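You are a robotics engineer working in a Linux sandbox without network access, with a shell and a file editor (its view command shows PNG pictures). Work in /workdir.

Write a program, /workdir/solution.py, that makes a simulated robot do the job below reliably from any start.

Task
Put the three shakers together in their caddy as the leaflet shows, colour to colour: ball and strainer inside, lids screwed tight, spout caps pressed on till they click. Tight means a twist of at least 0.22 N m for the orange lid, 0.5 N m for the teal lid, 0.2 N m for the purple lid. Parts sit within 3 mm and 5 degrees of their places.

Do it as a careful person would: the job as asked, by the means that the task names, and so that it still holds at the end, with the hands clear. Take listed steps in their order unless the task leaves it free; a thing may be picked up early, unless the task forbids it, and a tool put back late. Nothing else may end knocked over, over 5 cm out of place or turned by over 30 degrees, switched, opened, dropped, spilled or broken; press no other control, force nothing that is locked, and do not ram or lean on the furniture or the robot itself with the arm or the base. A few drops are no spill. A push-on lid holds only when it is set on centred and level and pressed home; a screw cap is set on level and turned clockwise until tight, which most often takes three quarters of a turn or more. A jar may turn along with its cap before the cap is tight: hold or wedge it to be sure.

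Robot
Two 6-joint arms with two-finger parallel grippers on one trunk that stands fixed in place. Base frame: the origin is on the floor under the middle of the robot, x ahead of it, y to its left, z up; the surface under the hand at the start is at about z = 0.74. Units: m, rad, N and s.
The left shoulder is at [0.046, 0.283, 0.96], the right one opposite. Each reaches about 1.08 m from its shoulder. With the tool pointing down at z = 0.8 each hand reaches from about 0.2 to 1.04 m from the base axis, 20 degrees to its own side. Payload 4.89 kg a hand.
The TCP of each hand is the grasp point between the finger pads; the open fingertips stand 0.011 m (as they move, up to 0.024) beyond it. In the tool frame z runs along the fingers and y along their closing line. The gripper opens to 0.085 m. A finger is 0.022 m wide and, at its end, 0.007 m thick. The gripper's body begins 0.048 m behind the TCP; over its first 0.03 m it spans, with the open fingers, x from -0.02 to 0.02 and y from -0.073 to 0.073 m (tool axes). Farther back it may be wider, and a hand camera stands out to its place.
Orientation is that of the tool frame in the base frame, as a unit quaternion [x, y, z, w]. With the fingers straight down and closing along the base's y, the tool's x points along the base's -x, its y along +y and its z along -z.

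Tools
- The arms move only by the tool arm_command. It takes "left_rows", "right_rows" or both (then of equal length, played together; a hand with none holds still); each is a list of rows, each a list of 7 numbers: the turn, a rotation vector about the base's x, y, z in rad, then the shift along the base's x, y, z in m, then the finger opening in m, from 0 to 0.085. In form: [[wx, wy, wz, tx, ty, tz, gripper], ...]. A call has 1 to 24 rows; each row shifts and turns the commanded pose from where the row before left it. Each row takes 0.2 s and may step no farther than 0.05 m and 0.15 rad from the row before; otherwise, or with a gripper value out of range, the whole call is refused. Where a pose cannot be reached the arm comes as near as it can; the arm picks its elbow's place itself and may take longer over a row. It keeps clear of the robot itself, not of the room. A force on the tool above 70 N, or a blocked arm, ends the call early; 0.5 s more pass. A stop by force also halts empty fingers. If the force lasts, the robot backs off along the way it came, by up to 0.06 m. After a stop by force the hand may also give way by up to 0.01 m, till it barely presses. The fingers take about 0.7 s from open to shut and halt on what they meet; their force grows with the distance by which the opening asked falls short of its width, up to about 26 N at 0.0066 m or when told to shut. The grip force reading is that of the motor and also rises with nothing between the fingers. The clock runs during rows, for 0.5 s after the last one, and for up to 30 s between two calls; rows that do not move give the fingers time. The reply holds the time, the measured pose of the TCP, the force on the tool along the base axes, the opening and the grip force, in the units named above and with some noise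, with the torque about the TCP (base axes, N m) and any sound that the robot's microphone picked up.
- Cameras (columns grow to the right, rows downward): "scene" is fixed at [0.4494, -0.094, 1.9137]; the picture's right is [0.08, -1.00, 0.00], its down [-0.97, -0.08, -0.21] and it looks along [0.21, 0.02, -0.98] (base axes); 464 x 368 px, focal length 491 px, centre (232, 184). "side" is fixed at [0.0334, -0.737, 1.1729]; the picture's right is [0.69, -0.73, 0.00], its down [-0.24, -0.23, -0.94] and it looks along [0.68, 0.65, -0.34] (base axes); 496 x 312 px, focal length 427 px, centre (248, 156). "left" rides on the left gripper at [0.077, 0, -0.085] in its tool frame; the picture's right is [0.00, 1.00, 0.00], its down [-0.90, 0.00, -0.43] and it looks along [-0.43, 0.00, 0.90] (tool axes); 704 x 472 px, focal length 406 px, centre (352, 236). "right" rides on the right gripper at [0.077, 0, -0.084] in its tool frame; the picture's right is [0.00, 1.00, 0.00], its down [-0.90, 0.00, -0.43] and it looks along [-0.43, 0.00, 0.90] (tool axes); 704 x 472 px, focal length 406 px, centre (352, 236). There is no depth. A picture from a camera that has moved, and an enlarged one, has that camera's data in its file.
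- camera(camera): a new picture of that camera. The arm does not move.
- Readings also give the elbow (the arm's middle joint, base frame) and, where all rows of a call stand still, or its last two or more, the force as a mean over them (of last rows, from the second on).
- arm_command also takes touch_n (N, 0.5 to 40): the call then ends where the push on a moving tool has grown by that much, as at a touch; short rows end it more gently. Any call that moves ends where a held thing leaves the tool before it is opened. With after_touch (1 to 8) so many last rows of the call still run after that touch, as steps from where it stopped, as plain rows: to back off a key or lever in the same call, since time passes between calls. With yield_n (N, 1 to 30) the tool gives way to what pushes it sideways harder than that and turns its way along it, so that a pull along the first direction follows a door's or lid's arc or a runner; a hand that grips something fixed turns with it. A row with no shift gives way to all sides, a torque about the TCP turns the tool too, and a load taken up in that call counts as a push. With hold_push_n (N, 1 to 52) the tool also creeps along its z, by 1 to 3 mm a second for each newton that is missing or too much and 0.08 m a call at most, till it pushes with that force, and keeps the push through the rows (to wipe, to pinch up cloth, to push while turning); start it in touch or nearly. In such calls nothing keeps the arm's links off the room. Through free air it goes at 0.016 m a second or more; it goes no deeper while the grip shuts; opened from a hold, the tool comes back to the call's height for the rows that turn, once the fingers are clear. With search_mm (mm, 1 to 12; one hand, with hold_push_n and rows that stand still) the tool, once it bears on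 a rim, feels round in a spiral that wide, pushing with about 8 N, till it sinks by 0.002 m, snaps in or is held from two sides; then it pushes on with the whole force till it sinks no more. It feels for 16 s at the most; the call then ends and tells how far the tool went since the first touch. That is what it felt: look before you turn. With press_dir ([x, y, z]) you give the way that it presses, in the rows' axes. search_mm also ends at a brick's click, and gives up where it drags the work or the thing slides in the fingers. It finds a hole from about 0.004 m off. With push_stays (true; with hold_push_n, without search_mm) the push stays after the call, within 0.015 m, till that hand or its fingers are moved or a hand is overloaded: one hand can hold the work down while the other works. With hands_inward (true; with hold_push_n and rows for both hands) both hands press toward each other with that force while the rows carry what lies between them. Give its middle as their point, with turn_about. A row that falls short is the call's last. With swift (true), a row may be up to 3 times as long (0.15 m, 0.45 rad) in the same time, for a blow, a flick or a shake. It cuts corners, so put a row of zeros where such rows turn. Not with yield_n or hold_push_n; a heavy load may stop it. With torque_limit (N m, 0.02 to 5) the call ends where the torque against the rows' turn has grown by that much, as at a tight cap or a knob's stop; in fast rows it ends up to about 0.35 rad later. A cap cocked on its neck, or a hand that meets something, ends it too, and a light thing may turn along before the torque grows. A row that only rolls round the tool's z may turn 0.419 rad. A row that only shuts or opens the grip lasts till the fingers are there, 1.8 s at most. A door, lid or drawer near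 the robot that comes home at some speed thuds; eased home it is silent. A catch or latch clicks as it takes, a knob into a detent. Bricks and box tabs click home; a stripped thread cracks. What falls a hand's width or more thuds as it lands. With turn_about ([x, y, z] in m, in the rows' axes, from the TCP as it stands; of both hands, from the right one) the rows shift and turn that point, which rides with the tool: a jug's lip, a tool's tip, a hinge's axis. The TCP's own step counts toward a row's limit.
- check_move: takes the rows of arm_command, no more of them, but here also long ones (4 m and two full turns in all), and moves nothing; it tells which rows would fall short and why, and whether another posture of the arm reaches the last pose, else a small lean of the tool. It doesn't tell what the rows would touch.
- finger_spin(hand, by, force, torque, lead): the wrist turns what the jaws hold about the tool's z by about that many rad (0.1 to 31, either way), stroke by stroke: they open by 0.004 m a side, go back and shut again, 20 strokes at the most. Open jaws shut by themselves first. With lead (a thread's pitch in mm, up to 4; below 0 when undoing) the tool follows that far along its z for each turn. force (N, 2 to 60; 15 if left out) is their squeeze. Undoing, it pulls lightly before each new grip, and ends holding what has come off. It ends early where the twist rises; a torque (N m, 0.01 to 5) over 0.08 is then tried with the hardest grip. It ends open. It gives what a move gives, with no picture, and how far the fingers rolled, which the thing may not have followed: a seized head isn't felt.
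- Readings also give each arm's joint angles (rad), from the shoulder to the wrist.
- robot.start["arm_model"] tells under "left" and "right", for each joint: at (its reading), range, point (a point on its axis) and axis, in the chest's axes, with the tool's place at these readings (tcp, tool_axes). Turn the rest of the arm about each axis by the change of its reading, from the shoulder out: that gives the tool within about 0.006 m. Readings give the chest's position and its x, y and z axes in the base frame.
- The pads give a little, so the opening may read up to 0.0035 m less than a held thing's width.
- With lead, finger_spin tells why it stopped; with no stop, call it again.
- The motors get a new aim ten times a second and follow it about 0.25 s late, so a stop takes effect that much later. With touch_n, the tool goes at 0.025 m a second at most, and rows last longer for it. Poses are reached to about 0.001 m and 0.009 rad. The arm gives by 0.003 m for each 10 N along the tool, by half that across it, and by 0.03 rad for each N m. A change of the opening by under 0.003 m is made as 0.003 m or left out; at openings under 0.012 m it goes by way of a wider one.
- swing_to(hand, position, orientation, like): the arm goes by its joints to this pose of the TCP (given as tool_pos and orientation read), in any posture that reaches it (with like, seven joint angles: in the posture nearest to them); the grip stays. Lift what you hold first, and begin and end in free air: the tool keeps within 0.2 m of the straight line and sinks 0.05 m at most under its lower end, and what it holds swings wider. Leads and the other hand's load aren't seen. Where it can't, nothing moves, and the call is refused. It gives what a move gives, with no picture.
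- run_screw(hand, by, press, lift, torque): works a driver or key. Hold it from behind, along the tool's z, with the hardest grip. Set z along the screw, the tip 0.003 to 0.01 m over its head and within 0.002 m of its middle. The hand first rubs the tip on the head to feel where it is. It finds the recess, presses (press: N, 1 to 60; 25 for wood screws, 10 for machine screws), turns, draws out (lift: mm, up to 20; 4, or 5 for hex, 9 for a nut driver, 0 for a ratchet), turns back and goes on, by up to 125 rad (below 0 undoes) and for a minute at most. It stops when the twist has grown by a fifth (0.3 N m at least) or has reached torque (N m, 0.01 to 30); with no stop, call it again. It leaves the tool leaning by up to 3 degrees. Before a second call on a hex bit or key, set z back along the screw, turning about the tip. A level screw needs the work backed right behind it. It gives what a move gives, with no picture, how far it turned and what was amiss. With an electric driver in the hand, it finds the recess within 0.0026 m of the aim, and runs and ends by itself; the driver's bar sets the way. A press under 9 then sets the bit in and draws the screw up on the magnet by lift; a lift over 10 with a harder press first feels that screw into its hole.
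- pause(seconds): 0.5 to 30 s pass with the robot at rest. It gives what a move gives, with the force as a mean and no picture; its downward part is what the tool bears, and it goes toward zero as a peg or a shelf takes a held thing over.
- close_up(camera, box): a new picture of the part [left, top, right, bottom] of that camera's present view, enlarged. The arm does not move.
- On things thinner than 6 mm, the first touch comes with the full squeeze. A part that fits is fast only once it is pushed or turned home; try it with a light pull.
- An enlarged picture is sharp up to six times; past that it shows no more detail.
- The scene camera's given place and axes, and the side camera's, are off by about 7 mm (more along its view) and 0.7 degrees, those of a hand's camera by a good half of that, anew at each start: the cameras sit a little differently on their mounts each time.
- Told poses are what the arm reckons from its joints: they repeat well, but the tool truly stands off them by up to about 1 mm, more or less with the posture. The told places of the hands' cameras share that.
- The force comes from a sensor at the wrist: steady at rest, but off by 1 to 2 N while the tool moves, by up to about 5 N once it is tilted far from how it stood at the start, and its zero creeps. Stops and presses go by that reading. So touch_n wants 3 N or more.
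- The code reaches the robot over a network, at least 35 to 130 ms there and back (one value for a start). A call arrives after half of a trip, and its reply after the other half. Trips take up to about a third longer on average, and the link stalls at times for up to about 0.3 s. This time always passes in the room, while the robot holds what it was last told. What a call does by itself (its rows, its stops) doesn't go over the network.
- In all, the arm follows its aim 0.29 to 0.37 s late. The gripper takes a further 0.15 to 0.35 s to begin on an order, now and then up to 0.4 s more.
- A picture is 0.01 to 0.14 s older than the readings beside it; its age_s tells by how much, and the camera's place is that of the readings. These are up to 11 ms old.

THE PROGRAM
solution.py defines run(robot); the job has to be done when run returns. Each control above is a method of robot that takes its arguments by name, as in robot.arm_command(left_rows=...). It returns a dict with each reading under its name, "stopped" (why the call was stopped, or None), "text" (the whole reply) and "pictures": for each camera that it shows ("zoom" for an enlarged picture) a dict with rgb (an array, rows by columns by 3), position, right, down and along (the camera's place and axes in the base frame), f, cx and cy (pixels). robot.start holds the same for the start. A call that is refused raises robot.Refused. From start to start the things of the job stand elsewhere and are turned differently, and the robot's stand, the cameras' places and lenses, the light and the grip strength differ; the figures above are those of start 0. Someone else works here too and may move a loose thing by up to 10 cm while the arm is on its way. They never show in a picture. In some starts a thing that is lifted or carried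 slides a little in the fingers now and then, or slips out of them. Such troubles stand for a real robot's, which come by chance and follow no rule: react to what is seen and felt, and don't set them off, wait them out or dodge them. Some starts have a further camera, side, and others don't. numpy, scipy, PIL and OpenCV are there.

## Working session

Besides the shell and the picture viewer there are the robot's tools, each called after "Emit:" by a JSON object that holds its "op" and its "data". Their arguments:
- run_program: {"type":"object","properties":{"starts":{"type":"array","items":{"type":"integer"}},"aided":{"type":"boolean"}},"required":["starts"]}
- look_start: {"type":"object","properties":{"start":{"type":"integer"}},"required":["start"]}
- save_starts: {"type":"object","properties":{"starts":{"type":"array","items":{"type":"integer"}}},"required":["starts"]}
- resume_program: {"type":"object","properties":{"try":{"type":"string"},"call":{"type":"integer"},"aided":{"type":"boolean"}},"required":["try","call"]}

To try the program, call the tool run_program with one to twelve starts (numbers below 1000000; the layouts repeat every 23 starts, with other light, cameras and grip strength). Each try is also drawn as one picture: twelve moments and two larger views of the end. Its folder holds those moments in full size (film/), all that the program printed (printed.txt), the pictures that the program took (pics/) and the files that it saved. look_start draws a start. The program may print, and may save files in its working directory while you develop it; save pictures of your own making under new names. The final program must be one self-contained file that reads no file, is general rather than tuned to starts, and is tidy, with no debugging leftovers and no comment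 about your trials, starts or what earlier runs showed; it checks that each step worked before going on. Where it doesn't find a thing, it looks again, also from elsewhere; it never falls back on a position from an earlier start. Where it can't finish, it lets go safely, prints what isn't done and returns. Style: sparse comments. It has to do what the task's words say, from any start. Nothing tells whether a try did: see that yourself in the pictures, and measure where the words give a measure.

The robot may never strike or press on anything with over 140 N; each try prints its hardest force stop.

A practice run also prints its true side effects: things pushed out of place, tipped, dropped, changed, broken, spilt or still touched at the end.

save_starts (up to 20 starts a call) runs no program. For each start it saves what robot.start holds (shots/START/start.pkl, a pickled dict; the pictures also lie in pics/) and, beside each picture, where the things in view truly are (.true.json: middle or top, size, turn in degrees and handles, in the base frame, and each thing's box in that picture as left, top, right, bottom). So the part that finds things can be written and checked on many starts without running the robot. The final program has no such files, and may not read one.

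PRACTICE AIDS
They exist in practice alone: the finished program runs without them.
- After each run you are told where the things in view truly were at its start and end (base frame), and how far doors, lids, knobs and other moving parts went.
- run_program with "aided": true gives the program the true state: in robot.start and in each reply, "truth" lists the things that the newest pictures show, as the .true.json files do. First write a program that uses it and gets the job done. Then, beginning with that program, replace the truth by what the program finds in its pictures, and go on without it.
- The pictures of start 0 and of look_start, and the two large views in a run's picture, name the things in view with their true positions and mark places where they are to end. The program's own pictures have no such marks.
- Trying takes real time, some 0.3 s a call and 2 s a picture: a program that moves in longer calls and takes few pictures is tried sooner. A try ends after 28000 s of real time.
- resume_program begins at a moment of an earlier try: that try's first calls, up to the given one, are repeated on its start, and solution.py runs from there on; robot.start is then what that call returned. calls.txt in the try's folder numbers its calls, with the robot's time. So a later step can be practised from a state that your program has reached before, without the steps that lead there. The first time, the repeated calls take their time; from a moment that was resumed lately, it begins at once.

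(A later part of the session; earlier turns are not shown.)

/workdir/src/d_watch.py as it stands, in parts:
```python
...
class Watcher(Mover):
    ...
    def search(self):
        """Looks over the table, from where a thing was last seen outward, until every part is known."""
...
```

Emit:
{"op": "run_program", "data": {"starts": [0,1,3,4,5,6,7,8,9,10,11,21], "aided": true}}

```text
start 0: the program ran to its end; ended at 2319 s after 1263 calls; force stops 0; side effects: none; picture: runs/015_start0/film.png
truly, at the start (base frame, m): shaker caddy middle [0.745, -0.02, 0.766], turned -90.0 degrees; orange shaker cup middle [0.482, 0.203, 0.795], turned 119.0 degrees; mixing ball middle [0.835, -0.497, 0.755], turned 114.0 degrees; white strainer middle [0.637, -0.037, 0.759], turned 31.0 degrees; teal shaker cup middle [0.786, 0.51, 0.795], turned -52.0 degrees; mixing ball middle [0.817, -0.291, 0.763], turned -113.0 degrees; white strainer middle [0.632, 0.363, 0.759], turned 97.0 degrees; purple shaker cup middle [0.795, 0.199, 0.803], turned 39.0 degrees; mixing ball middle [0.608, -0.406, 0.755], turned -179.0 degrees; white strainer middle [0.631, 0.16, 0.759], turned 94.0 degrees; orange lid middle [0.878, -0.419, 0.77], turned -23.0 degrees; orange spout cap middle [0.7, -0.436, 0.757], turned -141.0 degrees; teal lid middle [0.92, -0.329, 0.767], turned -15.0 degrees; teal spout cap middle [0.576, -0.279, 0.749], turned 180.0 degrees; purple lid middle [0.605, -0.188, 0.767], turned 39.0 degrees; purple spout cap middle [0.827, -0.029, 0.757], turned -156.0 degrees
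truly, at the end (base frame, m): shaker caddy middle [0.745, -0.021, 0.766], turned -90.0 degrees; orange shaker cup middle [0.745, 0.075, 0.809], turned 57.0 degrees; mixing ball middle [0.744, -0.028, 0.773], turned -8.0 degrees; white strainer middle [0.744, 0.075, 0.867], turned -92.0 degrees; teal shaker cup middle [0.744, -0.022, 0.809], turned -136.0 degrees; mixing ball middle [0.748, -0.121, 0.773], turned 156.0 degrees; white strainer middle [0.745, -0.117, 0.867], turned 29.0 degrees; purple shaker cup middle [0.744, -0.116, 0.809], turned -20.0 degrees; mixing ball middle [0.744, 0.08, 0.773], turned 93.0 degrees; white strainer middle [0.743, -0.021, 0.867], turned 9.0 degrees; orange lid middle [0.745, 0.075, 0.874], turned 65.0 degrees; orange spout cap middle [0.745, 0.075, 0.893], turned -136.0 degrees; teal lid middle [0.744, -0.022, 0.875], turned 34.0 degrees; teal spout cap middle [0.66, -0.325, 0.761], turned -153.0 degrees; purple lid middle [0.744, -0.116, 0.874], turned 110.0 degrees; purple spout cap middle [0.549, -0.021, 0.749], turned 168.0 degrees
the left arm stopped in row 9 (left hand): the held thing left the tool; the commanded pose is now the measured one
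the white strainer is not where it was
the teal cap does not go in
the fingers missed the orange cap
the teal cap does not go in
the teal cap does not go in
the teal cap does not go in
the teal cap does not go in
the teal cap does not go in
the teal cap does not go in
the teal cap does not go in
there is no room to set the teal cap down
the purple cap does not go in
the purple cap does not go in
the purple cap does not go in
the purple cap does not go in
the purple cap does not go in
the purple cap does not go in
the purple cap does not go in
the purple cap does not go in
orange shaker: done, lid tight at 0.67 N m
teal shaker: not done: cap, click
purple shaker: not done: cap, click
[sim 2319 s, calls 1264, pictures 379, real 3563 s, cpu 416 s]

start 1: the program ran to its end; ended at 1160 s after 663 calls; force stops 0; side effects: none; picture: runs/015_start1/film.png
truly, at the start (base frame, m): shaker caddy middle [0.645, 0.03, 0.766], turned -90.0 degrees; orange shaker cup middle [0.437, 0.372, 0.766], turned 81.0 degrees; mixing ball middle [0.739, -0.368, 0.763], turned 68.0 degrees; white strainer middle [0.654, 0.302, 0.759], turned -113.0 degrees; teal shaker cup middle [0.544, 0.512, 0.795], turned 155.0 degrees; mixing ball middle [0.622, -0.427, 0.755], turned 36.0 degrees; white strainer middle [0.513, 0.198, 0.756], turned -67.0 degrees; purple shaker cup middle [0.491, 0.103, 0.795], turned 176.0 degrees; mixing ball middle [0.536, -0.153, 0.763], turned -94.0 degrees; white strainer middle [0.9, 0.34, 0.751], turned 167.0 degrees; orange lid middle [0.927, -0.314, 0.762], turned -90.0 degrees; orange spout cap middle [0.523, -0.409, 0.753], turned 160.0 degrees; teal lid middle [0.404, -0.134, 0.762], turned -174.0 degrees; teal spout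 cap middle [0.791, -0.329, 0.757], turned 2.0 degrees; purple lid middle [0.724, -0.22, 0.77], turned -136.0 degrees; purple spout cap middle [0.435, -0.258, 0.749], turned 158.0 degrees
truly, at the end (base frame, m): shaker caddy middle [0.645, 0.029, 0.766], turned -90.0 degrees; orange shaker cup middle [0.451, 0.446, 0.766], turned 90.0 degrees; mixing ball middle [0.739, -0.368, 0.763], turned 68.0 degrees; white strainer middle [0.645, -0.067, 0.867], turned 112.0 degrees; teal shaker cup middle [0.645, 0.028, 0.809], turned -81.0 degrees; mixing ball middle [0.649, -0.072, 0.773], turned -49.0 degrees; white strainer middle [0.513, 0.198, 0.756], turned -67.0 degrees; purple shaker cup middle [0.646, -0.067, 0.809], turned 63.0 degrees; mixing ball middle [0.648, 0.027, 0.773], turned 107.0 degrees; white strainer middle [0.644, 0.028, 0.867], turned 57.0 degrees; orange lid middle [0.927, -0.314, 0.762], turned -90.0 degrees; orange spout cap middle [0.523, -0.409, 0.753], turned 160.0 degrees; teal lid middle [0.645, 0.028, 0.875], turned -179.0 degrees; teal spout cap middle [0.645, 0.028, 0.893], turned -2.0 degrees; purple lid middle [0.646, -0.067, 0.874], turned -118.0 degrees; purple spout cap middle [0.646, -0.067, 0.893], turned 134.0 degrees
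the left arm stopped in row 6 (left hand): the held thing left the tool; the commanded pose is now the measured one
the left arm stopped in row 5 (left hand): the held thing left the tool; the commanded pose is now the measured one
orange shaker: not done: cup, ball, strainer, lid, twist, cap, click
teal shaker: done, lid tight at 0.88 N m
purple shaker: done, lid tight at 0.60 N m
[sim 1159 s, calls 664, pictures 158, real 1373 s, cpu 129 s]

start 3: the program ran to its end; ended at 938 s after 546 calls; force stops 0; side effects: none; picture: runs/015_start3/film.png
truly, at the start (base frame, m): shaker caddy middle [0.645, -0.07, 0.766], turned -90.0 degrees; orange shaker cup middle [0.865, 0.284, 0.795], turned -67.0 degrees; mixing ball middle [0.568, -0.421, 0.763], turned -4.0 degrees; white strainer middle [0.476, 0.102, 0.751], turned -115.0 degrees; teal shaker cup middle [0.707, 0.333, 0.803], turned -104.0 degrees; mixing ball middle [0.596, -0.534, 0.755], turned -18.0 degrees; white strainer middle [0.544, -0.024, 0.759], turned -38.0 degrees; purple shaker cup middle [0.746, 0.062, 0.803], turned -76.0 degrees; mixing ball middle [0.509, -0.423, 0.755], turned 96.0 degrees; white strainer middle [0.581, 0.355, 0.759], turned -132.0 degrees; orange lid middle [0.734, -0.499, 0.77], turned 28.0 degrees; orange spout cap middle [0.597, -0.474, 0.757], turned -14.0 degrees; teal lid middle [0.748, -0.267, 0.77], turned 96.0 degrees; teal spout cap middle [0.543, -0.49, 0.757], turned 116.0 degrees; purple lid middle [0.758, -0.362, 0.77], turned 81.0 degrees; purple spout cap middle [0.54, -0.118, 0.757], turned -62.0 degrees
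truly, at the end (base frame, m): shaker caddy middle [0.646, -0.071, 0.766], turned -90.0 degrees; orange shaker cup middle [0.648, 0.025, 0.809], turned 122.0 degrees; mixing ball middle [0.648, -0.07, 0.773], turned 179.0 degrees; white strainer middle [0.646, -0.165, 0.867], turned 134.0 degrees; teal shaker cup middle [0.646, -0.071, 0.809], turned 42.0 degrees; mixing ball middle [0.65, -0.167, 0.773], turned -125.0 degrees; white strainer middle [0.647, 0.026, 0.867], turned -148.0 degrees; purple shaker cup middle [0.646, -0.165, 0.809], turned 162.0 degrees; mixing ball middle [0.652, 0.02, 0.773], turned -49.0 degrees; white strainer middle [0.646, -0.072, 0.867], turned 55.0 degrees; orange lid middle [0.648, 0.025, 0.874], turned 65.0 degrees; orange spout cap middle [0.648, 0.025, 0.893], turned -3.0 degrees; teal lid middle [0.646, -0.071, 0.875], turned 57.0 degrees; teal spout cap middle [0.646, -0.071, 0.893], turned 123.0 degrees; purple lid middle [0.646, -0.165, 0.874], turned 140.0 degrees; purple spout cap middle [0.646, -0.165, 0.893], turned -89.0 degrees
the white strainer is not where it was
orange shaker: done, lid tight at 0.66 N m
teal shaker: done, lid tight at 0.73 N m
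purple shaker: done, lid tight at 0.61 N m
[sim 938 s, calls 547, pictures 132, real 1283 s, cpu 109 s]

start 4: the program ran to its end; ended at 1019 s after 568 calls; force stops 0; side effects: none; picture: runs/015_start4/film.png
truly, at the start (base frame, m): shaker caddy middle [0.595, -0.07, 0.766], turned -90.0 degrees; orange shaker cup middle [0.637, 0.304, 0.803], turned -15.0 degrees; mixing ball middle [0.676, -0.032, 0.763], turned 133.0 degrees; white strainer middle [0.529, 0.115, 0.759], turned -166.0 degrees; teal shaker cup middle [0.523, 0.436, 0.795], turned 137.0 degrees; mixing ball middle [0.585, -0.451, 0.767], turned -57.0 degrees; white strainer middle [0.477, -0.049, 0.759], turned -126.0 degrees; purple shaker cup middle [0.66, 0.118, 0.803], turned 104.0 degrees; mixing ball middle [0.541, -0.248, 0.763], turned 91.0 degrees; white strainer middle [0.529, 0.31, 0.759], turned 14.0 degrees; orange lid middle [0.734, -0.525, 0.767], turned -171.0 degrees; orange spout cap middle [0.756, -0.394, 0.753], turned -44.0 degrees; teal lid middle [0.688, -0.275, 0.77], turned -90.0 degrees; teal spout cap middle [0.55, -0.355, 0.757], turned 12.0 degrees; purple lid middle [0.397, -0.261, 0.762], turned 88.0 degrees; purple spout cap middle [0.601, -0.241, 0.757], turned 96.0 degrees
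truly, at the end (base frame, m): shaker caddy middle [0.596, -0.07, 0.766], turned -90.0 degrees; orange shaker cup middle [0.598, 0.025, 0.809], turned -123.0 degrees; mixing ball middle [0.598, -0.162, 0.773], turned -47.0 degrees; white strainer middle [0.597, -0.165, 0.867], turned 85.0 degrees; teal shaker cup middle [0.597, -0.069, 0.809], turned -46.0 degrees; mixing ball middle [0.599, -0.064, 0.773], turned 155.0 degrees; white strainer middle [0.598, 0.025, 0.867], turned 138.0 degrees; purple shaker cup middle [0.597, -0.164, 0.809], turned -13.0 degrees; mixing ball middle [0.6, 0.02, 0.773], turned -73.0 degrees; white strainer middle [0.597, -0.069, 0.867], turned -122.0 degrees; orange lid middle [0.598, 0.025, 0.874], turned -129.0 degrees; orange spout cap middle [0.598, 0.025, 0.893], turned -43.0 degrees; teal lid middle [0.597, -0.069, 0.875], turned -92.0 degrees; teal spout cap middle [0.597, -0.069, 0.893], turned 2.0 degrees; purple lid middle [0.597, -0.164, 0.874], turned 102.0 degrees; purple spout cap middle [0.597, -0.164, 0.893], turned 59.0 degrees
the white strainer is not where it was
the teal lid is not where it should be
orange shaker: done, lid tight at 0.64 N m
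teal shaker: done, lid tight at 0.90 N m
purple shaker: done, lid tight at 0.84 N m
[sim 1018 s, calls 569, pictures 139, real 1417 s, cpu 117 s]

start 5: the program ran to its end; ended at 1048 s after 589 calls; force stops 0; side effects: none; picture: runs/015_start5/film.png
truly, at the start (base frame, m): shaker caddy middle [0.695, 0.03, 0.766], turned -90.0 degrees; orange shaker cup middle [0.496, 0.122, 0.766], turned 89.0 degrees; mixing ball middle [0.55, -0.139, 0.755], turned 172.0 degrees; white strainer middle [0.486, 0.208, 0.751], turned 21.0 degrees; teal shaker cup middle [0.789, 0.445, 0.803], turned -90.0 degrees; mixing ball middle [0.728, -0.119, 0.763], turned -17.0 degrees; white strainer middle [0.648, 0.25, 0.759], turned -23.0 degrees; purple shaker cup middle [0.712, 0.444, 0.803], turned 13.0 degrees; mixing ball middle [0.839, -0.331, 0.763], turned -99.0 degrees; white strainer middle [0.752, 0.359, 0.759], turned -74.0 degrees; orange lid middle [0.673, -0.415, 0.768], turned 75.0 degrees; orange spout cap middle [0.838, -0.437, 0.749], turned 153.0 degrees; teal lid middle [0.788, -0.175, 0.77], turned -90.0 degrees; teal spout cap middle [0.565, -0.309, 0.753], turned -163.0 degrees; purple lid middle [0.764, -0.322, 0.77], turned -178.0 degrees; purple spout cap middle [0.564, -0.354, 0.753], turned -61.0 degrees
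truly, at the end (base frame, m): shaker caddy middle [0.695, 0.029, 0.766], turned -90.0 degrees; orange shaker cup middle [0.696, 0.123, 0.809], turned 139.0 degrees; mixing ball middle [0.697, 0.117, 0.773], turned -11.0 degrees; white strainer middle [0.694, 0.028, 0.867], turned -115.0 degrees; teal shaker cup middle [0.695, 0.028, 0.809], turned 105.0 degrees; mixing ball middle [0.699, -0.072, 0.773], turned 98.0 degrees; white strainer middle [0.695, 0.123, 0.867], turned -161.0 degrees; purple shaker cup middle [0.696, -0.067, 0.809], turned -171.0 degrees; mixing ball middle [0.693, 0.023, 0.773], turned 95.0 degrees; white strainer middle [0.695, -0.067, 0.867], turned 144.0 degrees; orange lid middle [0.696, 0.123, 0.874], turned 77.0 degrees; orange spout cap middle [0.696, 0.123, 0.893], turned 159.0 degrees; teal lid middle [0.695, 0.028, 0.875], turned -108.0 degrees; teal spout cap middle [0.695, 0.028, 0.893], turned 150.0 degrees; purple lid middle [0.696, -0.067, 0.874], turned -154.0 degrees; purple spout cap middle [0.696, -0.067, 0.893], turned -61.0 degrees
the orange cup is not seen well in the hand
the purple cap has moved
the purple cap is not where it was
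orange shaker: done, lid tight at 0.61 N m
teal shaker: done, lid tight at 0.90 N m
purple shaker: done, lid tight at 0.81 N m
[sim 1048 s, calls 590, pictures 143, real 1409 s, cpu 118 s]

start 6: the program ran to its end; ended at 1549 s after 881 calls; force stops 0; side effects: none; picture: runs/015_start6/film.png
truly, at the start (base frame, m): shaker caddy middle [0.595, -0.02, 0.766], turned -90.0 degrees; orange shaker cup middle [0.771, 0.238, 0.799], turned 9.0 degrees; mixing ball middle [0.622, -0.205, 0.763], turned -173.0 degrees; white strainer middle [0.614, 0.415, 0.758], turned -55.0 degrees; teal shaker cup middle [0.841, 0.259, 0.795], turned -65.0 degrees; mixing ball middle [0.511, -0.163, 0.763], turned -62.0 degrees; white strainer middle [0.466, 0.224, 0.757], turned 90.0 degrees; purple shaker cup middle [0.693, 0.072, 0.803], turned 83.0 degrees; mixing ball middle [0.613, -0.468, 0.755], turned -66.0 degrees; white strainer middle [0.652, 0.234, 0.759], turned -96.0 degrees; orange lid middle [0.677, -0.339, 0.77], turned -141.0 degrees; orange spout cap middle [0.43, -0.198, 0.749], turned -142.0 degrees; teal lid middle [0.804, -0.48, 0.762], turned -65.0 degrees; teal spout cap middle [0.532, -0.468, 0.753], turned 174.0 degrees; purple lid middle [0.882, -0.359, 0.762], turned 84.0 degrees; purple spout cap middle [0.754, -0.301, 0.754], turned -97.0 degrees
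truly, at the end (base frame, m): shaker caddy middle [0.596, -0.02, 0.766], turned -90.0 degrees; orange shaker cup middle [0.596, 0.075, 0.809], turned -144.0 degrees; mixing ball middle [0.597, -0.108, 0.773], turned -20.0 degrees; white strainer middle [0.596, 0.075, 0.867], turned 149.0 degrees; teal shaker cup middle [0.596, -0.019, 0.809], turned 164.0 degrees; mixing ball middle [0.601, -0.015, 0.773], turned 132.0 degrees; white strainer middle [0.596, -0.018, 0.867], turned -16.0 degrees; purple shaker cup middle [0.596, -0.114, 0.809], turned -39.0 degrees; mixing ball middle [0.597, 0.069, 0.773], turned -139.0 degrees; white strainer middle [0.597, -0.113, 0.867], turned 139.0 degrees; orange lid middle [0.596, 0.075, 0.874], turned -125.0 degrees; orange spout cap middle [0.596, 0.075, 0.893], turned 123.0 degrees; teal lid middle [0.596, -0.019, 0.875], turned -70.0 degrees; teal spout cap middle [0.596, -0.019, 0.893], turned -16.0 degrees; purple lid middle [0.596, -0.114, 0.874], turned 115.0 degrees; purple spout cap middle [0.596, -0.114, 0.893], turned -161.0 degrees
the white strainer is not seen well in the hand
the white strainer is not where it was
the purple lid is not where it should be
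the orange cap does not go in
there is no room to set the orange cap down
the purple cap does not go in
the right arm stopped in row 5 (right hand): the held thing left the tool; the commanded pose is now the measured one
the teal cap is not seen well in the hand
the right arm stopped in row 19 (right hand): the held thing left the tool; the commanded pose is now the measured one
the teal cap has left the hand
orange shaker: done, lid tight at 0.62 N m
teal shaker: done, lid tight at 0.89 N m
purple shaker: done, lid tight at 0.97 N m
[sim 1549 s, calls 882, pictures 249, real 2235 s, cpu 215 s]

start 7: the program ran to its end; ended at 983 s after 596 calls; force stops 0; side effects: none; picture: runs/015_start7/film.png
truly, at the start (base frame, m): shaker caddy middle [0.582, -0.126, 0.766], turned -90.0 degrees; orange shaker cup middle [0.516, 0.385, 0.795], turned 22.0 degrees; mixing ball middle [0.769, -0.561, 0.755], turned -134.0 degrees; white strainer middle [0.872, 0.159, 0.751], turned 46.0 degrees; teal shaker cup middle [0.499, 0.061, 0.803], turned 93.0 degrees; mixing ball middle [0.543, -0.616, 0.755], turned -105.0 degrees; white strainer middle [0.466, 0.303, 0.759], turned 84.0 degrees; purple shaker cup middle [0.558, 0.162, 0.803], turned -112.0 degrees; mixing ball middle [0.659, -0.211, 0.763], turned 147.0 degrees; white strainer middle [0.451, 0.136, 0.757], turned 84.0 degrees; orange lid middle [0.608, -0.638, 0.762], turned -12.0 degrees; orange spout cap middle [0.524, -0.39, 0.757], turned -63.0 degrees; teal lid middle [0.67, -0.408, 0.77], turned -54.0 degrees; teal spout cap middle [0.477, -0.437, 0.757], turned 172.0 degrees; purple lid middle [0.488, -0.309, 0.77], turned 3.0 degrees; purple spout cap middle [0.463,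 -0.184, 0.757], turned 133.0 degrees
truly, at the end (base frame, m): shaker caddy middle [0.583, -0.126, 0.766], turned -90.0 degrees; orange shaker cup middle [0.585, -0.031, 0.809], turned -150.0 degrees; mixing ball middle [0.585, -0.037, 0.773], turned 96.0 degrees; white strainer middle [0.582, -0.125, 0.867], turned -169.0 degrees; teal shaker cup middle [0.582, -0.125, 0.809], turned -107.0 degrees; mixing ball middle [0.588, -0.127, 0.773], turned 35.0 degrees; white strainer middle [0.584, -0.222, 0.867], turned -48.0 degrees; purple shaker cup middle [0.584, -0.222, 0.809], turned 98.0 degrees; mixing ball middle [0.584, -0.223, 0.773], turned 46.0 degrees; white strainer middle [0.584, -0.031, 0.867], turned 7.0 degrees; orange lid middle [0.585, -0.031, 0.874], turned 39.0 degrees; orange spout cap middle [0.585, -0.031, 0.893], turned -69.0 degrees; teal lid middle [0.582, -0.125, 0.875], turned -131.0 degrees; teal spout cap middle [0.582, -0.125, 0.893], turned 178.0 degrees; purple lid middle [0.584, -0.222, 0.874], turned 15.0 degrees; purple spout cap middle [0.584, -0.222, 0.893], turned 100.0 degrees
the white strainer is not seen well in the hand
orange shaker: done, lid tight at 0.81 N m
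teal shaker: done, lid tight at 0.85 N m
purple shaker: done, lid tight at 0.64 N m
[sim 983 s, calls 597, pictures 137, real 1367 s, cpu 102 s]

start 8: the program ran to its end; ended at 1141 s after 626 calls; force stops 0; side effects: none; picture: runs/015_start8/film.png
truly, at the start (base frame, m): shaker caddy middle [0.638, -0.121, 0.766], turned -89.0 degrees; orange shaker cup middle [0.546, -0.115, 0.803], turned 148.0 degrees; mixing ball middle [0.578, -0.43, 0.763], turned 39.0 degrees; white strainer middle [0.502, 0.211, 0.756], turned -98.0 degrees; teal shaker cup middle [0.823, 0.242, 0.795], turned 159.0 degrees; mixing ball middle [0.79, -0.404, 0.763], turned 23.0 degrees; white strainer middle [0.441, -0.004, 0.751], turned -1.0 degrees; purple shaker cup middle [0.668, 0.104, 0.803], turned 27.0 degrees; mixing ball middle [0.537, -0.274, 0.763], turned -70.0 degrees; white strainer middle [0.708, 0.289, 0.759], turned -170.0 degrees; orange lid middle [0.506, -0.435, 0.768], turned -92.0 degrees; orange spout cap middle [0.894, -0.529, 0.749], turned -172.0 degrees; teal lid middle [0.738, -0.309, 0.77], turned 116.0 degrees; teal spout cap middle [0.724, -0.417, 0.757], turned 17.0 degrees; purple lid middle [0.58, -0.627, 0.762], turned 73.0 degrees; purple spout cap middle [0.722, -0.147, 0.757], turned -142.0 degrees
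truly, at the end (base frame, m): shaker caddy middle [0.639, -0.121, 0.766], turned -90.0 degrees; orange shaker cup middle [0.639, -0.025, 0.809], turned 107.0 degrees; mixing ball middle [0.644, -0.214, 0.773], turned -102.0 degrees; white strainer middle [0.638, -0.026, 0.867], turned -129.0 degrees; teal shaker cup middle [0.64, -0.121, 0.809], turned 46.0 degrees; mixing ball middle [0.643, -0.116, 0.773], turned -72.0 degrees; white strainer middle [0.64, -0.122, 0.867], turned -48.0 degrees; purple shaker cup middle [0.641, -0.215, 0.809], turned -95.0 degrees; mixing ball middle [0.641, -0.031, 0.773], turned -175.0 degrees; white strainer middle [0.64, -0.215, 0.867], turned 71.0 degrees; orange lid middle [0.639, -0.025, 0.874], turned -32.0 degrees; orange spout cap middle [0.639, -0.025, 0.893], turned -160.0 degrees; teal lid middle [0.64, -0.121, 0.875], turned -163.0 degrees; teal spout cap middle [0.64, -0.121, 0.893], turned 12.0 degrees; purple lid middle [0.641, -0.215, 0.874], turned 97.0 degrees; purple spout cap middle [0.641, -0.215, 0.893], turned 149.0 degrees
the white strainer is not seen well in the hand
the purple lid is not where it should be
the teal lid is not where it should be
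orange shaker: done, lid tight at 0.67 N m
teal shaker: done, lid tight at 0.92 N m
purple shaker: done, lid tight at 1.04 N m
[sim 1141 s, calls 627, pictures 150, real 1574 s, cpu 115 s]

start 9: the program ran to its end; ended at 2160 s after 1185 calls; force stops 0; side effects: none; picture: runs/015_start9/film.png
truly, at the start (base frame, m): shaker caddy middle [0.595, 0.03, 0.766], turned -90.0 degrees; orange shaker cup middle [0.508, 0.536, 0.795], turned 48.0 degrees; mixing ball middle [0.44, -0.15, 0.755], turned -44.0 degrees; white strainer middle [0.863, 0.396, 0.751], turned 28.0 degrees; teal shaker cup middle [0.813, 0.511, 0.795], turned -56.0 degrees; mixing ball middle [0.495, 0.06, 0.763], turned -160.0 degrees; white strainer middle [0.598, 0.257, 0.759], turned 150.0 degrees; purple shaker cup middle [0.84, 0.292, 0.766], turned -86.0 degrees; mixing ball middle [0.741, -0.098, 0.763], turned 129.0 degrees; white strainer middle [0.506, 0.251, 0.759], turned 175.0 degrees; orange lid middle [0.683, -0.412, 0.768], turned 26.0 degrees; orange spout cap middle [0.572, -0.451, 0.749], turned -65.0 degrees; teal lid middle [0.722, -0.264, 0.77], turned 110.0 degrees; teal spout cap middle [0.714, -0.04, 0.757], turned 117.0 degrees; purple lid middle [0.451, -0.074, 0.767], turned 92.0 degrees; purple spout cap middle [0.647, -0.321, 0.757], turned 94.0 degrees
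truly, at the end (base frame, m): shaker caddy middle [0.596, 0.029, 0.766], turned -90.0 degrees; orange shaker cup middle [0.597, 0.124, 0.809], turned -117.0 degrees; mixing ball middle [0.6, 0.119, 0.773], turned 126.0 degrees; white strainer middle [0.597, 0.125, 0.867], turned -155.0 degrees; teal shaker cup middle [0.597, 0.03, 0.809], turned 121.0 degrees; mixing ball middle [0.597, -0.063, 0.773], turned 91.0 degrees; white strainer middle [0.597, 0.029, 0.867], turned -10.0 degrees; purple shaker cup middle [0.596, -0.065, 0.809], turned -41.0 degrees; mixing ball middle [0.599, 0.025, 0.773], turned -46.0 degrees; white strainer middle [0.596, -0.065, 0.867], turned 12.0 degrees; orange lid middle [0.597, 0.124, 0.874], turned 28.0 degrees; orange spout cap middle [0.694, 0.245, 0.761], turned -119.0 degrees; teal lid middle [0.597, 0.03, 0.875], turned 137.0 degrees; teal spout cap middle [0.401, 0.029, 0.749], turned -179.0 degrees; purple lid middle [0.596, -0.065, 0.874], turned 87.0 degrees; purple spout cap middle [0.596, -0.065, 0.893], turned 87.0 degrees
the white strainer is not seen well in the hand
the white strainer is not seen well in the hand
the white strainer is not seen well in the hand
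the orange lid is not where it should be
the teal lid is not where it should be
the orange cap does not go in
the orange cap does not go in
the orange cap is not seen well in the hand
the teal cap does not go in
the teal cap does not go in
the teal cap does not go in
the teal cap does not go in
the teal cap does not go in
the teal cap is not seen well in the hand
the teal cap does not go in
the teal cap does not go in
the teal cap does not go in
the teal cap does not go in
the teal cap does not go in
the teal cap does not go in
the teal cap does not go in
orange shaker: not done: cap, click
teal shaker: not done: cap, click
purple shaker: done, lid tight at 0.67 N m
[sim 2160 s, calls 1186, pictures 334, real 3043 s, cpu 348 s]

start 10: the program ran to its end; ended at 1936 s after 1069 calls; force stops 0; side effects: none; picture: runs/015_start10/film.png
truly, at the start (base frame, m): shaker caddy middle [0.595, -0.17, 0.766], turned -90.0 degrees; orange shaker cup middle [0.391, -0.028, 0.766], turned 89.0 degrees; mixing ball middle [0.611, -0.489, 0.767], turned -179.0 degrees; white strainer middle [0.677, 0.137, 0.759], turned 42.0 degrees; teal shaker cup middle [0.595, 0.022, 0.803], turned 132.0 degrees; mixing ball middle [0.48, -0.201, 0.763], turned 105.0 degrees; white strainer middle [0.676, 0.266, 0.758], turned 79.0 degrees; purple shaker cup middle [0.688, -0.018, 0.803], turned 88.0 degrees; mixing ball middle [0.755, -0.613, 0.755], turned 64.0 degrees; white strainer middle [0.492, 0.133, 0.759], turned 102.0 degrees; orange lid middle [0.46, -0.374, 0.768], turned 6.0 degrees; orange spout cap middle [0.466, -0.598, 0.753], turned 75.0 degrees; teal lid middle [0.456, -0.461, 0.767], turned -80.0 degrees; teal spout cap middle [0.666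, -0.257, 0.757], turned 21.0 degrees; purple lid middle [0.644, -0.624, 0.767], turned 141.0 degrees; purple spout cap middle [0.51, -0.648, 0.749], turned -176.0 degrees
truly, at the end (base frame, m): shaker caddy middle [0.596, -0.17, 0.766], turned -90.0 degrees; orange shaker cup middle [0.596, -0.075, 0.809], turned -38.0 degrees; mixing ball middle [0.599, -0.169, 0.773], turned 40.0 degrees; white strainer middle [0.597, -0.265, 0.867], turned -60.0 degrees; teal shaker cup middle [0.596, -0.17, 0.809], turned -12.0 degrees; mixing ball middle [0.598, -0.265, 0.773], turned -68.0 degrees; purple shaker cup middle [0.597, -0.265, 0.809], turned -25.0 degrees; mixing ball middle [0.594, -0.08, 0.773], turned -59.0 degrees; white strainer middle [0.595, -0.17, 0.867], turned -11.0 degrees; orange lid middle [0.596, -0.075, 0.874], turned 3.0 degrees; orange spout cap middle [0.596, -0.075, 0.893], turned 65.0 degrees; teal lid middle [0.596, -0.17, 0.875], turned -64.0 degrees; teal spout cap middle [0.666, -0.257, 0.757], turned 21.0 degrees; purple lid middle [0.597, -0.265, 0.874], turned -166.0 degrees; purple spout cap middle [0.402, -0.171, 0.749], turned -44.0 degrees; ball rest middle [0.598, -0.465, 0.752], turned -90.0 degrees
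the orange cup is not seen well in the hand
the white strainer is not seen well in the hand
the purple cap does not go in
the purple cap does not go in
the purple cap does not go in
the fingers missed the purple cap
the purple cap is not where it was
the purple cap does not go in
the purple cap does not go in
the purple cap does not go in
the purple cap does not go in
the purple cap does not go in
the purple cap does not go in
the purple cap does not go in
the purple cap does not go in
the purple cap does not go in
the purple cap does not go in
the purple cap does not go in
the purple cap does not go in
orange shaker: done, lid tight at 0.60 N m
teal shaker: not done: cap, click
purple shaker: not done: cap, click
[sim 1936 s, calls 1070, pictures 310, real 2890 s, cpu 367 s]

start 11: the program ran to its end; ended at 2339 s after 1247 calls; force stops 0; side effects: none; picture: runs/015_start11/film.png
truly, at the start (base frame, m): shaker caddy middle [0.695, -0.02, 0.766], turned -90.0 degrees; orange shaker cup middle [0.734, 0.261, 0.803], turned 83.0 degrees; mixing ball middle [0.6, -0.396, 0.763], turned -45.0 degrees; white strainer middle [0.568, 0.08, 0.757], turned 24.0 degrees; teal shaker cup middle [0.788, 0.344, 0.803], turned 93.0 degrees; mixing ball middle [0.616, -0.174, 0.763], turned 104.0 degrees; white strainer middle [0.664, 0.355, 0.759], turned -142.0 degrees; purple shaker cup middle [0.738, 0.493, 0.795], turned 176.0 degrees; mixing ball middle [0.806, -0.119, 0.763], turned 52.0 degrees; white strainer middle [0.576, 0.155, 0.759], turned 178.0 degrees; orange lid middle [0.826, -0.454, 0.768], turned -127.0 degrees; orange spout cap middle [0.61, -0.106, 0.757], turned 69.0 degrees; teal lid middle [0.788, -0.225, 0.77],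 turned -90.0 degrees; teal spout cap middle [0.556, -0.227, 0.753], turned 81.0 degrees; purple lid middle [0.68, -0.528, 0.762], turned -72.0 degrees; purple spout cap middle [0.448, -0.187, 0.749], turned 53.0 degrees
truly, at the end (base frame, m): shaker caddy middle [0.696, -0.02, 0.766], turned -90.0 degrees; orange shaker cup middle [0.696, 0.075, 0.809], turned -77.0 degrees; mixing ball middle [0.702, -0.015, 0.773], turned 161.0 degrees; white strainer middle [0.696, 0.075, 0.867], turned -62.0 degrees; teal shaker cup middle [0.697, -0.019, 0.809], turned -25.0 degrees; mixing ball middle [0.697, -0.115, 0.773], turned -45.0 degrees; white strainer middle [0.697, -0.115, 0.867], turned 79.0 degrees; purple shaker cup middle [0.697, -0.115, 0.809], turned 19.0 degrees; mixing ball middle [0.701, 0.079, 0.773], turned -132.0 degrees; white strainer middle [0.697, -0.019, 0.867], turned 51.0 degrees; orange lid middle [0.696, 0.075, 0.874], turned -88.0 degrees; orange spout cap middle [0.61, -0.106, 0.757], turned 69.0 degrees; teal lid middle [0.697, -0.019, 0.875], turned -65.0 degrees; teal spout cap middle [0.556, -0.227, 0.753], turned 81.0 degrees; purple lid middle [0.697, -0.115, 0.874], turned -53.0 degrees; purple spout cap middle [0.501, -0.02, 0.749], turned 38.0 degrees
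the left arm stopped in row 11 (left hand): the held thing left the tool; the commanded pose is now the measured one
the orange cup is not seen well in the hand
the white strainer is not seen well in the hand
the purple cap does not go in
the purple cap does not go in
the purple cap does not go in
the purple cap does not go in
the purple cap does not go in
the purple cap does not go in
the purple cap does not go in
the purple cap does not go in
the purple cap does not go in
the purple cap does not go in
the purple cap does not go in
the purple cap does not go in
the purple cap does not go in
the purple cap does not go in
the purple cap does not go in
the purple cap does not go in
the purple cap does not go in
the purple cap does not go in
orange shaker: not done: cap, click
teal shaker: not done: cap, click
purple shaker: not done: cap, click
[sim 2339 s, calls 1248, pictures 370, real 3243 s, cpu 392 s]

start 21: the program ran to its end; ended at 871 s after 478 calls; force stops 0; side effects: none; picture: runs/015_start21/film.png
truly, at the start (base frame, m): shaker caddy middle [0.645, -0.12, 0.766], turned -90.0 degrees; orange shaker cup middle [0.561, -0.054, 0.803], turned -95.0 degrees; mixing ball middle [0.496, -0.162, 0.755], turned -147.0 degrees; white strainer middle [0.469, 0.004, 0.751], turned 38.0 degrees; teal shaker cup middle [0.887, 0.118, 0.765], turned 83.0 degrees; mixing ball middle [0.557, -0.185, 0.763], turned -178.0 degrees; white strainer middle [0.954, 0.255, 0.752], turned 180.0 degrees; purple shaker cup middle [0.537, 0.156, 0.803], turned -44.0 degrees; mixing ball middle [0.757, -0.602, 0.755], turned 107.0 degrees; white strainer middle [0.712, 0.252, 0.759], turned 26.0 degrees; orange lid middle [0.503, -0.416, 0.767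], turned 35.0 degrees; orange spout cap middle [0.59, -0.582, 0.749], turned -82.0 degrees; teal lid middle [0.769, -0.523, 0.77], turned -57.0 degrees; teal spout cap middle [0.37, -0.511, 0.749], turned -79.0 degrees; purple lid middle [0.743, -0.366, 0.77], turned -134.0 degrees; purple spout cap middle [0.483, -0.223, 0.749], turned 46.0 degrees
truly, at the end (base frame, m): shaker caddy middle [0.645, -0.12, 0.766], turned -90.0 degrees; orange shaker cup middle [0.647, -0.024, 0.809], turned -140.0 degrees; mixing ball middle [0.647, -0.024, 0.773], turned 101.0 degrees; white strainer middle [0.645, -0.215, 0.867], turned -37.0 degrees; teal shaker cup middle [0.887, 0.118, 0.765], turned 83.0 degrees; mixing ball middle [0.648, -0.22, 0.773], turned 47.0 degrees; white strainer middle [0.954, 0.255, 0.752], turned 180.0 degrees; purple shaker cup middle [0.645, -0.214, 0.809], turned -136.0 degrees; mixing ball middle [0.757, -0.602, 0.755], turned 107.0 degrees; white strainer middle [0.647, -0.025, 0.867], turned -51.0 degrees; orange lid middle [0.647, -0.024, 0.874], turned 128.0 degrees; orange spout cap middle [0.647, -0.024, 0.893], turned -37.0 degrees; teal lid middle [0.769, -0.523, 0.77], turned -57.0 degrees; teal spout cap middle [0.37, -0.511, 0.749], turned -79.0 degrees; purple lid middle [0.645, -0.214, 0.874], turned -76.0 degrees; purple spout cap middle [0.645, -0.214, 0.893], turned 23.0 degrees
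the teal cup is not where it was
the teal cup is not where it was
the teal cup is not where it was
the teal cup is not where it was
the teal cup is not where it was
the teal cup is not where it was
the teal cup is not where it was
the teal cup is not where it was
the teal cup is not where it was
the teal cup is not where it was
the teal cup is not where it was
the teal cup is not where it was
the teal cup is not where it was
the teal cup is not where it was
the teal cup is not where it was
the teal cup is not where it was
the purple lid is not where it should be
orange shaker: done, lid tight at 0.79 N m
teal shaker: not done: cup, ball, strainer, lid, twist, cap, click
purple shaker: done, lid tight at 0.91 N m
[sim 871 s, calls 479, pictures 134, real 1271 s, cpu 145 s]
```

```bash
cd /workdir; cut -c1-175 runs/015_start3/trace.txt | head -75
```

```text
   0    0.0 survey
   0    0.0   locate_caddy right
   3    4.7     -> view
  28   47.3   id 1 <teal cup [0.7112 0.3364 0.8004] tilt 2.8 sh 0.75 err [ 4.2  3.4 -2.6] ttilt 0> lead 19
  28   47.3   id 1 <purple lid [ 0.758  -0.3633  0.7697] tilt 0.7 sh 0.87 err [-0.  -1.3 -0.3] ttilt 0> lead 21
  28   47.3   id 1 <purple cup [0.7517 0.0623 0.7982] tilt 1.9 sh 0.66 err [ 5.7  0.3 -4.8] ttilt 0> lead 14
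  28   47.3   id 1 <purple cap [ 0.5419 -0.1201  0.7504] tilt 4.3 sh 0.67 err [ 1.9 -2.1 -6.6] ttilt 0> lead 4
  28   47.3   id 1 <white strainer [0.4762 0.1016 0.7521] tilt 0.3 sh 0.95 err [ 0.2 -0.4  1.1] ttilt 0> lead 77
  28   47.3   id 1 <white strainer [ 0.5438 -0.0243  0.7596] tilt 1.0 sh 0.94 err [-0.2 -0.3  0.6] ttilt 0> lead 77
  28   47.3   id 1 <white strainer [0.5381 0.2983 0.7573] tilt 139.0 sh 0.21> lead -19
  28   47.3   id 1 <white strainer [ 0.5803 -0.0249  0.7566] tilt 134.8 sh 0.25> lead -15
  28   47.3   id 1 <white strainer [ 0.692  -0.2204  0.7569] tilt 143.7 sh 0.10> lead -21
  28   47.3   id 1 <white strainer [ 0.5769 -0.0912  0.7571] tilt 146.4 sh 0.18> lead -20
  28   47.3   id 1 <white strainer [1.01   0.2352 0.7566] tilt 147.8 sh 0.43> lead -2
  28   47.3   id 1 <orange lid [ 0.7333 -0.4995  0.7709] tilt 0.2 sh 0.82 err [-0.7 -0.5  0.9] ttilt 0> lead 41
  28   47.3   id 1 <orange cup [ 0.8687 -0.194   0.8037] tilt 8.7 sh 0.11> lead -31
  28   47.3   id 1 <teal lid [ 0.7486 -0.2671  0.7684] tilt 0.4 sh 0.83 err [ 0.6 -0.1 -1.6] ttilt 0> lead 31
  28   47.3   id 1 <purple cup [ 0.8738 -0.2678  0.8068] tilt 5.3 sh 0.13> lead -43
  28   47.3   id 1 <white strainer [ 1.0131 -0.4738  0.7569] tilt 136.4 sh 0.19> lead -18
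  28   47.3   id 1 <orange cap [ 0.6019 -0.4765  0.7508] tilt 2.7 sh 0.88 err [ 4.9 -2.5 -6.2] ttilt 0> lead 7
  28   47.3   id 1 <orange cup [ 0.8509 -0.2166  0.8031] tilt 25.9 sh 0.18> lead -28
  28   47.3   id 1 <teal cap [ 0.5463 -0.4922  0.7517] tilt 1.8 sh 0.87 err [ 3.3 -2.2 -5.3] ttilt 0> lead 8
  28   47.3   id 1 <yellow ball [ 0.5088 -0.4234  0.7548] tilt 0.0 sh 0.80 err [-0.2 -0.4 -0.2] ttilt 0> lead 14
  28   47.3   id 1 <yellow ball [ 0.5961 -0.5349  0.7545] tilt 0.0 sh 0.75 err [ 0.1 -0.9 -0.5] ttilt 0> lead 12
  28   47.3   id 1 <yellow ball [ 0.5721 -0.4226  0.7573] tilt 0.0 sh 0.88 err [ 4.1 -1.6 -5.7] ttilt 0> lead 18
  28   47.3   id 1 <white strainer [ 0.9814 -0.6174  0.757 ] tilt 170.6 sh 0.43> lead -3
  28   47.3   id 1 <white strainer [ 0.5804 -0.082   0.7568] tilt 132.7 sh 0.31> lead -6
  28   47.3   id 1 <white strainer [ 1.0044 -0.4596  0.7615] tilt 13.7 sh 0.31> lead -9
  28   47.3   id 1 <white strainer [0.6968 0.0218 0.7566] tilt 144.4 sh 0.29> lead -6
  28   47.3   id 1 <orange cup [0.8658 0.2834 0.7949] tilt 1.9 sh 0.79 err [ 0.8 -0.6 -0.1] ttilt 0> lead 38
  28   47.3   id 1 <orange cup [ 0.8295 -0.1013  0.7711] tilt 99.0 sh 0.23> lead -16
  28   47.3   id 1 <white strainer [1.0079 0.2014 0.7568] tilt 161.2 sh 0.29> lead -11
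  28   47.3   id 1 <white strainer [0.9013 0.4978 0.7569] tilt 130.6 sh 0.31> lead -6
  28   47.3   id 1 <yellow ball [0.4987 0.53   0.7589] tilt 0.0 sh 0.09> lead -11
  28   47.3   id 1 <white strainer [0.5249 0.3234 0.7567] tilt 158.8 sh 0.25> lead -16
  28   47.3   id 1 <white strainer [ 0.5436 -0.027   0.7572] tilt 0.5 sh 0.90 err [-0.4 -3.  -1.8] ttilt 0> lead 68
  28   47.3   id 1 <white strainer [ 0.5695 -0.0249  0.7567] tilt 148.2 sh 0.23 err [25.5 -0.9 -2.3] ttilt 0> lead -18
  28   47.3   id 1 <white strainer [0.5824 0.354  0.7566] tilt 0.9 sh 0.91 err [ 1.4 -1.  -2.4] ttilt 0> lead 74
  28   47.3   id 1 <white strainer [ 0.5153 -0.068   0.7565] tilt 146.1 sh 0.30> lead -10
  28   47.3   id 1 <white strainer [0.9555 0.4646 0.7563] tilt 167.2 sh 0.30> lead -11
  28   47.3   mat T[ 0.6594 -0.0717  0.    ] z[0. 0. 1.] y[0. 1. 0.] leaflet T[ 0.8182 -0.0826  0.    ] z[0. 0. 1.] y[-0.07  1.    0.  ] mounts [ 0.001   0.0015 -0.0022 -0.002
  28   47.3   <orange well [0.6444 0.0235 0.7694] tilt 0.0 sh 0.00>
  28   47.3   <teal well [ 0.6441 -0.0715  0.7694] tilt 0.0 sh 0.00>
  28   47.3   <purple well [ 0.6438 -0.1665  0.7694] tilt 0.0 sh 0.00>
  28   47.3   <teal cup [0.7112 0.3364 0.8004] tilt 2.8 sh 0.75 err [ 4.2  3.4 -2.6] ttilt 0>
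  28   47.3   <purple lid [ 0.758  -0.3633  0.7697] tilt 0.7 sh 0.87 err [-0.  -1.3 -0.3] ttilt 0>
  28   47.3   <purple cup [0.7517 0.0623 0.7982] tilt 1.9 sh 0.66 err [ 5.7  0.3 -4.8] ttilt 0>
  28   47.3   <purple cap [ 0.5419 -0.1201  0.7504] tilt 4.3 sh 0.67 err [ 1.9 -2.1 -6.6] ttilt 0>
  28   47.3   <white strainer [0.4762 0.1016 0.7521] tilt 0.3 sh 0.95 err [ 0.2 -0.4  1.1] ttilt 0>
  28   47.3   <orange lid [ 0.7333 -0.4995  0.7709] tilt 0.2 sh 0.82 err [-0.7 -0.5  0.9] ttilt 0>
  28   47.3   <teal lid [ 0.7486 -0.2671  0.7684] tilt 0.4 sh 0.83 err [ 0.6 -0.1 -1.6] ttilt 0>
  28   47.3   <orange cap [ 0.6019 -0.4765  0.7508] tilt 2.7 sh 0.88 err [ 4.9 -2.5 -6.2] ttilt 0>
  28   47.3   <teal cap [ 0.5463 -0.4922  0.7517] tilt 1.8 sh 0.87 err [ 3.3 -2.2 -5.3] ttilt 0>
  28   47.3   <yellow ball [ 0.5088 -0.4234  0.7548] tilt 0.0 sh 0.80 err [-0.2 -0.4 -0.2] ttilt 0>
  28   47.3   <yellow ball [ 0.5961 -0.5349  0.7545] tilt 0.0 sh 0.75 err [ 0.1 -0.9 -0.5] ttilt 0>
  28   47.3   <yellow ball [ 0.5721 -0.4226  0.7573] tilt 0.0 sh 0.88 err [ 4.1 -1.6 -5.7] ttilt 0>
  28   47.3   <orange cup [0.8658 0.2834 0.7949] tilt 1.9 sh 0.79 err [ 0.8 -0.6 -0.1] ttilt 0>
  28   47.3   <white strainer [ 0.5436 -0.027   0.7572] tilt 0.5 sh 0.90 err [-0.4 -3.  -1.8] ttilt 0>
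  28   47.3   <white strainer [0.5824 0.354  0.7566] tilt 0.9 sh 0.91 err [ 1.4 -1.  -2.4] ttilt 0>
  28   47.3 add cup [orange, teal, purple]
  28   47.3   pick left <purple cup [0.7517 0.0623 0.7982] tilt 1.9 sh 0.66 err [ 5.7  0.3 -4.8] ttilt 0>
  28   47.3     study left <purple cup [0.7517 0.0623 0.7982] tilt 1.9 sh 0.66 err [ 5.7  0.3 -4.8] ttilt 0>
  30   62.4       id 1 <white strainer [0.9129 0.4572 0.7585] tilt 156.1 sh 0.33> lead -8
  32   67.3       id 1 <white strainer [0.8095 0.0961 0.7567] tilt 155.8 sh 0.26> lead -14
  32   67.3       id 1 <white strainer [ 0.6411 -0.2426  0.7609] tilt 30.5 sh 0.08> lead -15
  32   67.3       id 2 <purple cup [0.7454 0.0605 0.8033] tilt 0.2 sh 0.70 err [-0.6 -1.5  0.3] ttilt 0> lead 71
  32   67.3       = <purple cup [0.7454 0.0605 0.8033] tilt 0.2 sh 0.70 err [-0.6 -1.5  0.3] ttilt 0>
  35   72.5     id 1 <white strainer [0.8075 0.1    0.7672] tilt 22.1 sh 0.10> lead -43
  38   79.2     forget <purple cup [0.7456 0.0606 0.8032] tilt 0.0 sh 0.70 err [-0.4 -0.4  0.2] ttilt 0>
  40   80.9     examine left view
  40   80.9       -> <purple cup [0.7449 0.0604 0.863 ] tilt 0.4 sh 0.71 err [-1.1 -0.6  0. ] ttilt 0>
  40   80.9   aim left purple
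  42   84.2     examine left view
  42   84.2       -> <purple cup [ 0.6785 -0.1667  0.8703] tilt 0.4 sh 0.68 err [-0.5 -0.7  0.3] ttilt 0>
  42   84.2     follow_caddy view [<purple cup [ 0.6785 -0.1667  0.8703] tilt 0.4 sh 0.68 err [-0.5 -0.7  0.3] ttilt 0>]
```

```bash
cd /workdir; cat > dev/tr.py <<'EOF'
import sys,re
run,a,b=sys.argv[1],int(sys.argv[2]),int(sys.argv[3]); pat=sys.argv[4] if len(sys.argv)>4 else ''
ctx=''
for l in open(f'/workdir/runs/{run}/trace.txt'):
    n=int(l.split()[0]); body=l[11:].rstrip(); w=body.split()[0]
    if w in('confirm','add','tighten','click'): ctx=w
    if w=='id' and body.split()[1]=='1' and ctx!='confirm' and 'ID' not in pat: continue
    if w in('examine','study','centre'): continue
    if w=='follow_caddy': body=body.split('view')[0]
    body=re.sub(r'(\d\.\d{3})\d',r'\1',body); body=re.sub(r'(?<=\S) +',' ',body).replace('[ ','[').replace(' ]',']').replace('white ','').replace('yellow ','').replace('0.','.') if 1 else body
    if a<=n<=b and (pat in('','ID') or re.search(pat,body)): print(n,body[:170])
EOF
python dev/tr.py 015_start3 42 120 | head -40; echo; python dev/tr.py 015_start11 480 640 | head -70
```

```text
42        -> <purple cup [.678 -.166 .870] tilt .4 sh .68 err [-.5 -.7 .3] ttilt 0>
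42      follow_caddy 
42        -> True
42      -> True
42    lower left purple
44         STOP stopped in row 14 (left hand): the force on the tool changed by as much as was asked; the commanded pose now l
44      -> True
46    confirm left purple <purple cup [.000 -.000 .043] tilt 179.7 sh .00>
49      id 1 <purple cup [.644 -.165 .809] tilt .3 sh .63 err [-.9 -.7 .7] ttilt 0> lead 26
49      -> True
49      = <purple cup [.644 -.165 .809] tilt .0 sh .00 err [-.9 -.7 .4] ttilt 0>
49    -> True
49  add cup [orange, teal]
49    pick left <teal cup [.711 .336 .800] tilt 2.8 sh .75 err [4.2 3.4 -2.6] ttilt 0>
53        id 2 <teal cup [.706 .332 .803] tilt .5 sh .64 err [-.4 -.8 .1] ttilt 0> lead 55
53        = <teal cup [.706 .332 .803] tilt .5 sh .64 err [-.4 -.8 .1] ttilt 0>
59      forget <teal cup [.706 .331 .803] tilt .0 sh .64 err [-.3 -.2 .1] ttilt 0>
61        -> <teal cup [.706 .331 .863] tilt .5 sh .62 err [-.5 -1.1 .4] ttilt 0>
61    aim left teal
63        -> <teal cup [.674 -.089 .869] tilt .4 sh .65 err [-.6 -.5 .6] ttilt 0>
63      follow_caddy 
63        -> True
63      -> True
63    lower left teal
65         STOP stopped in row 14 (left hand): the force on the tool changed by as much as was asked; the commanded pose now l
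65      -> True
67    confirm left teal <teal cup [-.000 -.000 .043] tilt 179.7 sh .00>
70      id 1 <teal cup [.644 -.072 .809] tilt .2 sh .64 err [-1. -1. .6] ttilt 0> lead 27
70      -> True
70      = <teal cup [.644 -.072 .809] tilt .0 sh .00 err [-1. -1. .4] ttilt 0>
70    -> True
70  add cup [orange]
70    pick left <orange cup [.865 .283 .794] tilt 1.9 sh .79 err [.8 -.6 -.1] ttilt 0>
74        id 2 <orange cup [.864 .283 .795] tilt .3 sh .79 err [-.4 -.4 .4] ttilt 0> lead 88
74        = <orange cup [.864 .283 .795] tilt .3 sh .79 err [-.4 -.4 .4] ttilt 0>
80      forget <orange cup [.864 .283 .795] tilt .0 sh .79 err [-.5 -.5 .3] ttilt 0>
82        -> <orange cup [.864 .282 .855] tilt .2 sh .81 err [-.2 -.4 .9] ttilt 0>
82    aim left orange
84        -> <orange cup [.674 .005 .869] tilt .1 sh .77 err [-.1 -1.3 .5] ttilt 0>
84      follow_caddy 

499      -> .690
500      -> T[.696 .075 .878] z[. . -1.] y[.02 1. .]
504  tighten purple
504    run_down right purple
507        -> T[.696 -.116 .883] z[. . -1.] y[-. 1. .]
510        -> T[.696 -.115 .884] z[. . -1.] y[.01 -1. .]
515        -> T[.697 -.115 .880] z[. . -1.] y[.48 -.88 .]
517        -> T[.697 -.115 .880] z[. . -1.] y[.01 -1. .]
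522        -> T[.696 -.115 .878] z[. . -1.] y[.48 -.88 .]
524    hold_cup left purple
527      follow_caddy 
527        -> True
531      -> T[.696 -.115 .878] z[. . -1.] y[-.01 1. .]
532    twist right purple
534        -> T[.696 -.115 .878] z[. . -1.] y[-.43 .9 .]
554      -> .710
555      -> T[.695 -.115 .878] z[. . -1.] y[-.04 1. .]
559  tighten teal
559    run_down right teal
562        -> T[.696 -.021 .883] z[. . -1.] y[-. 1. .]
565        -> T[.696 -.021 .884] z[. . -1.] y[.13 -.99 .]
570        -> T[.696 -.020 .880] z[. . -1.] y[.58 -.81 .]
572        -> T[.697 -.020 .880] z[. . -1.] y[.14 -.99 .]
577        -> T[.696 -.020 .878] z[. . -1.] y[.58 -.81 .]
579    hold_cup left teal
582      follow_caddy 
582        -> True
586      -> T[.696 -.018 .878] z[. . -1.] y[.01 1. .]
587    twist right teal
589        -> T[.696 -.019 .878] z[. . -1.] y[-.44 .9 .]
610      -> .900
611      -> T[.695 -.019 .878] z[. . -1.] y[-.08 1. .]
615  add cap [orange, teal, purple]
615    pick right <purple cap [.447 -.186 .748] tilt 2.0 sh .82 err [-.6 .3 -.5] ttilt 0>
621        id 2 <purple cap [.447 -.187 .749] tilt 1.1 sh .78 err [-.7 -. .1] ttilt 0> lead 14
621        = <purple cap [.447 -.187 .749] tilt 1.1 sh .78 err [-.7 -. .1] ttilt 0>
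627      forget <purple cap [.447 -.187 .748] tilt .0 sh .78 err [-.7 -.2 -.1] ttilt 0>
629        -> <purple cap [.447 -.187 .808] tilt 1.1 sh .73 err [-.7 -.3 -1.4] ttilt 0>
629    aim right purple
631        -> <purple cap [.729 -.115 .935] tilt .7 sh .77 err [-.5 .3 -.8] ttilt 1>
631      follow_caddy 
631        -> False
631      locate_caddy right
633        -> view
633      -> False
633    aim right purple
635        -> <purple cap [.728 -.117 .935] tilt .1 sh .76 err [-.2 . -1.7] ttilt 1>
635      follow_caddy 
635        -> False
635      locate_caddy right
637        -> view
637      -> False
637    aim right purple
639        -> <purple cap [.732 -.116 .935] tilt .2 sh .76 err [-.7 -.9 -1.8] ttilt 1>
639      follow_caddy 
639        -> False
639      locate_caddy right
```

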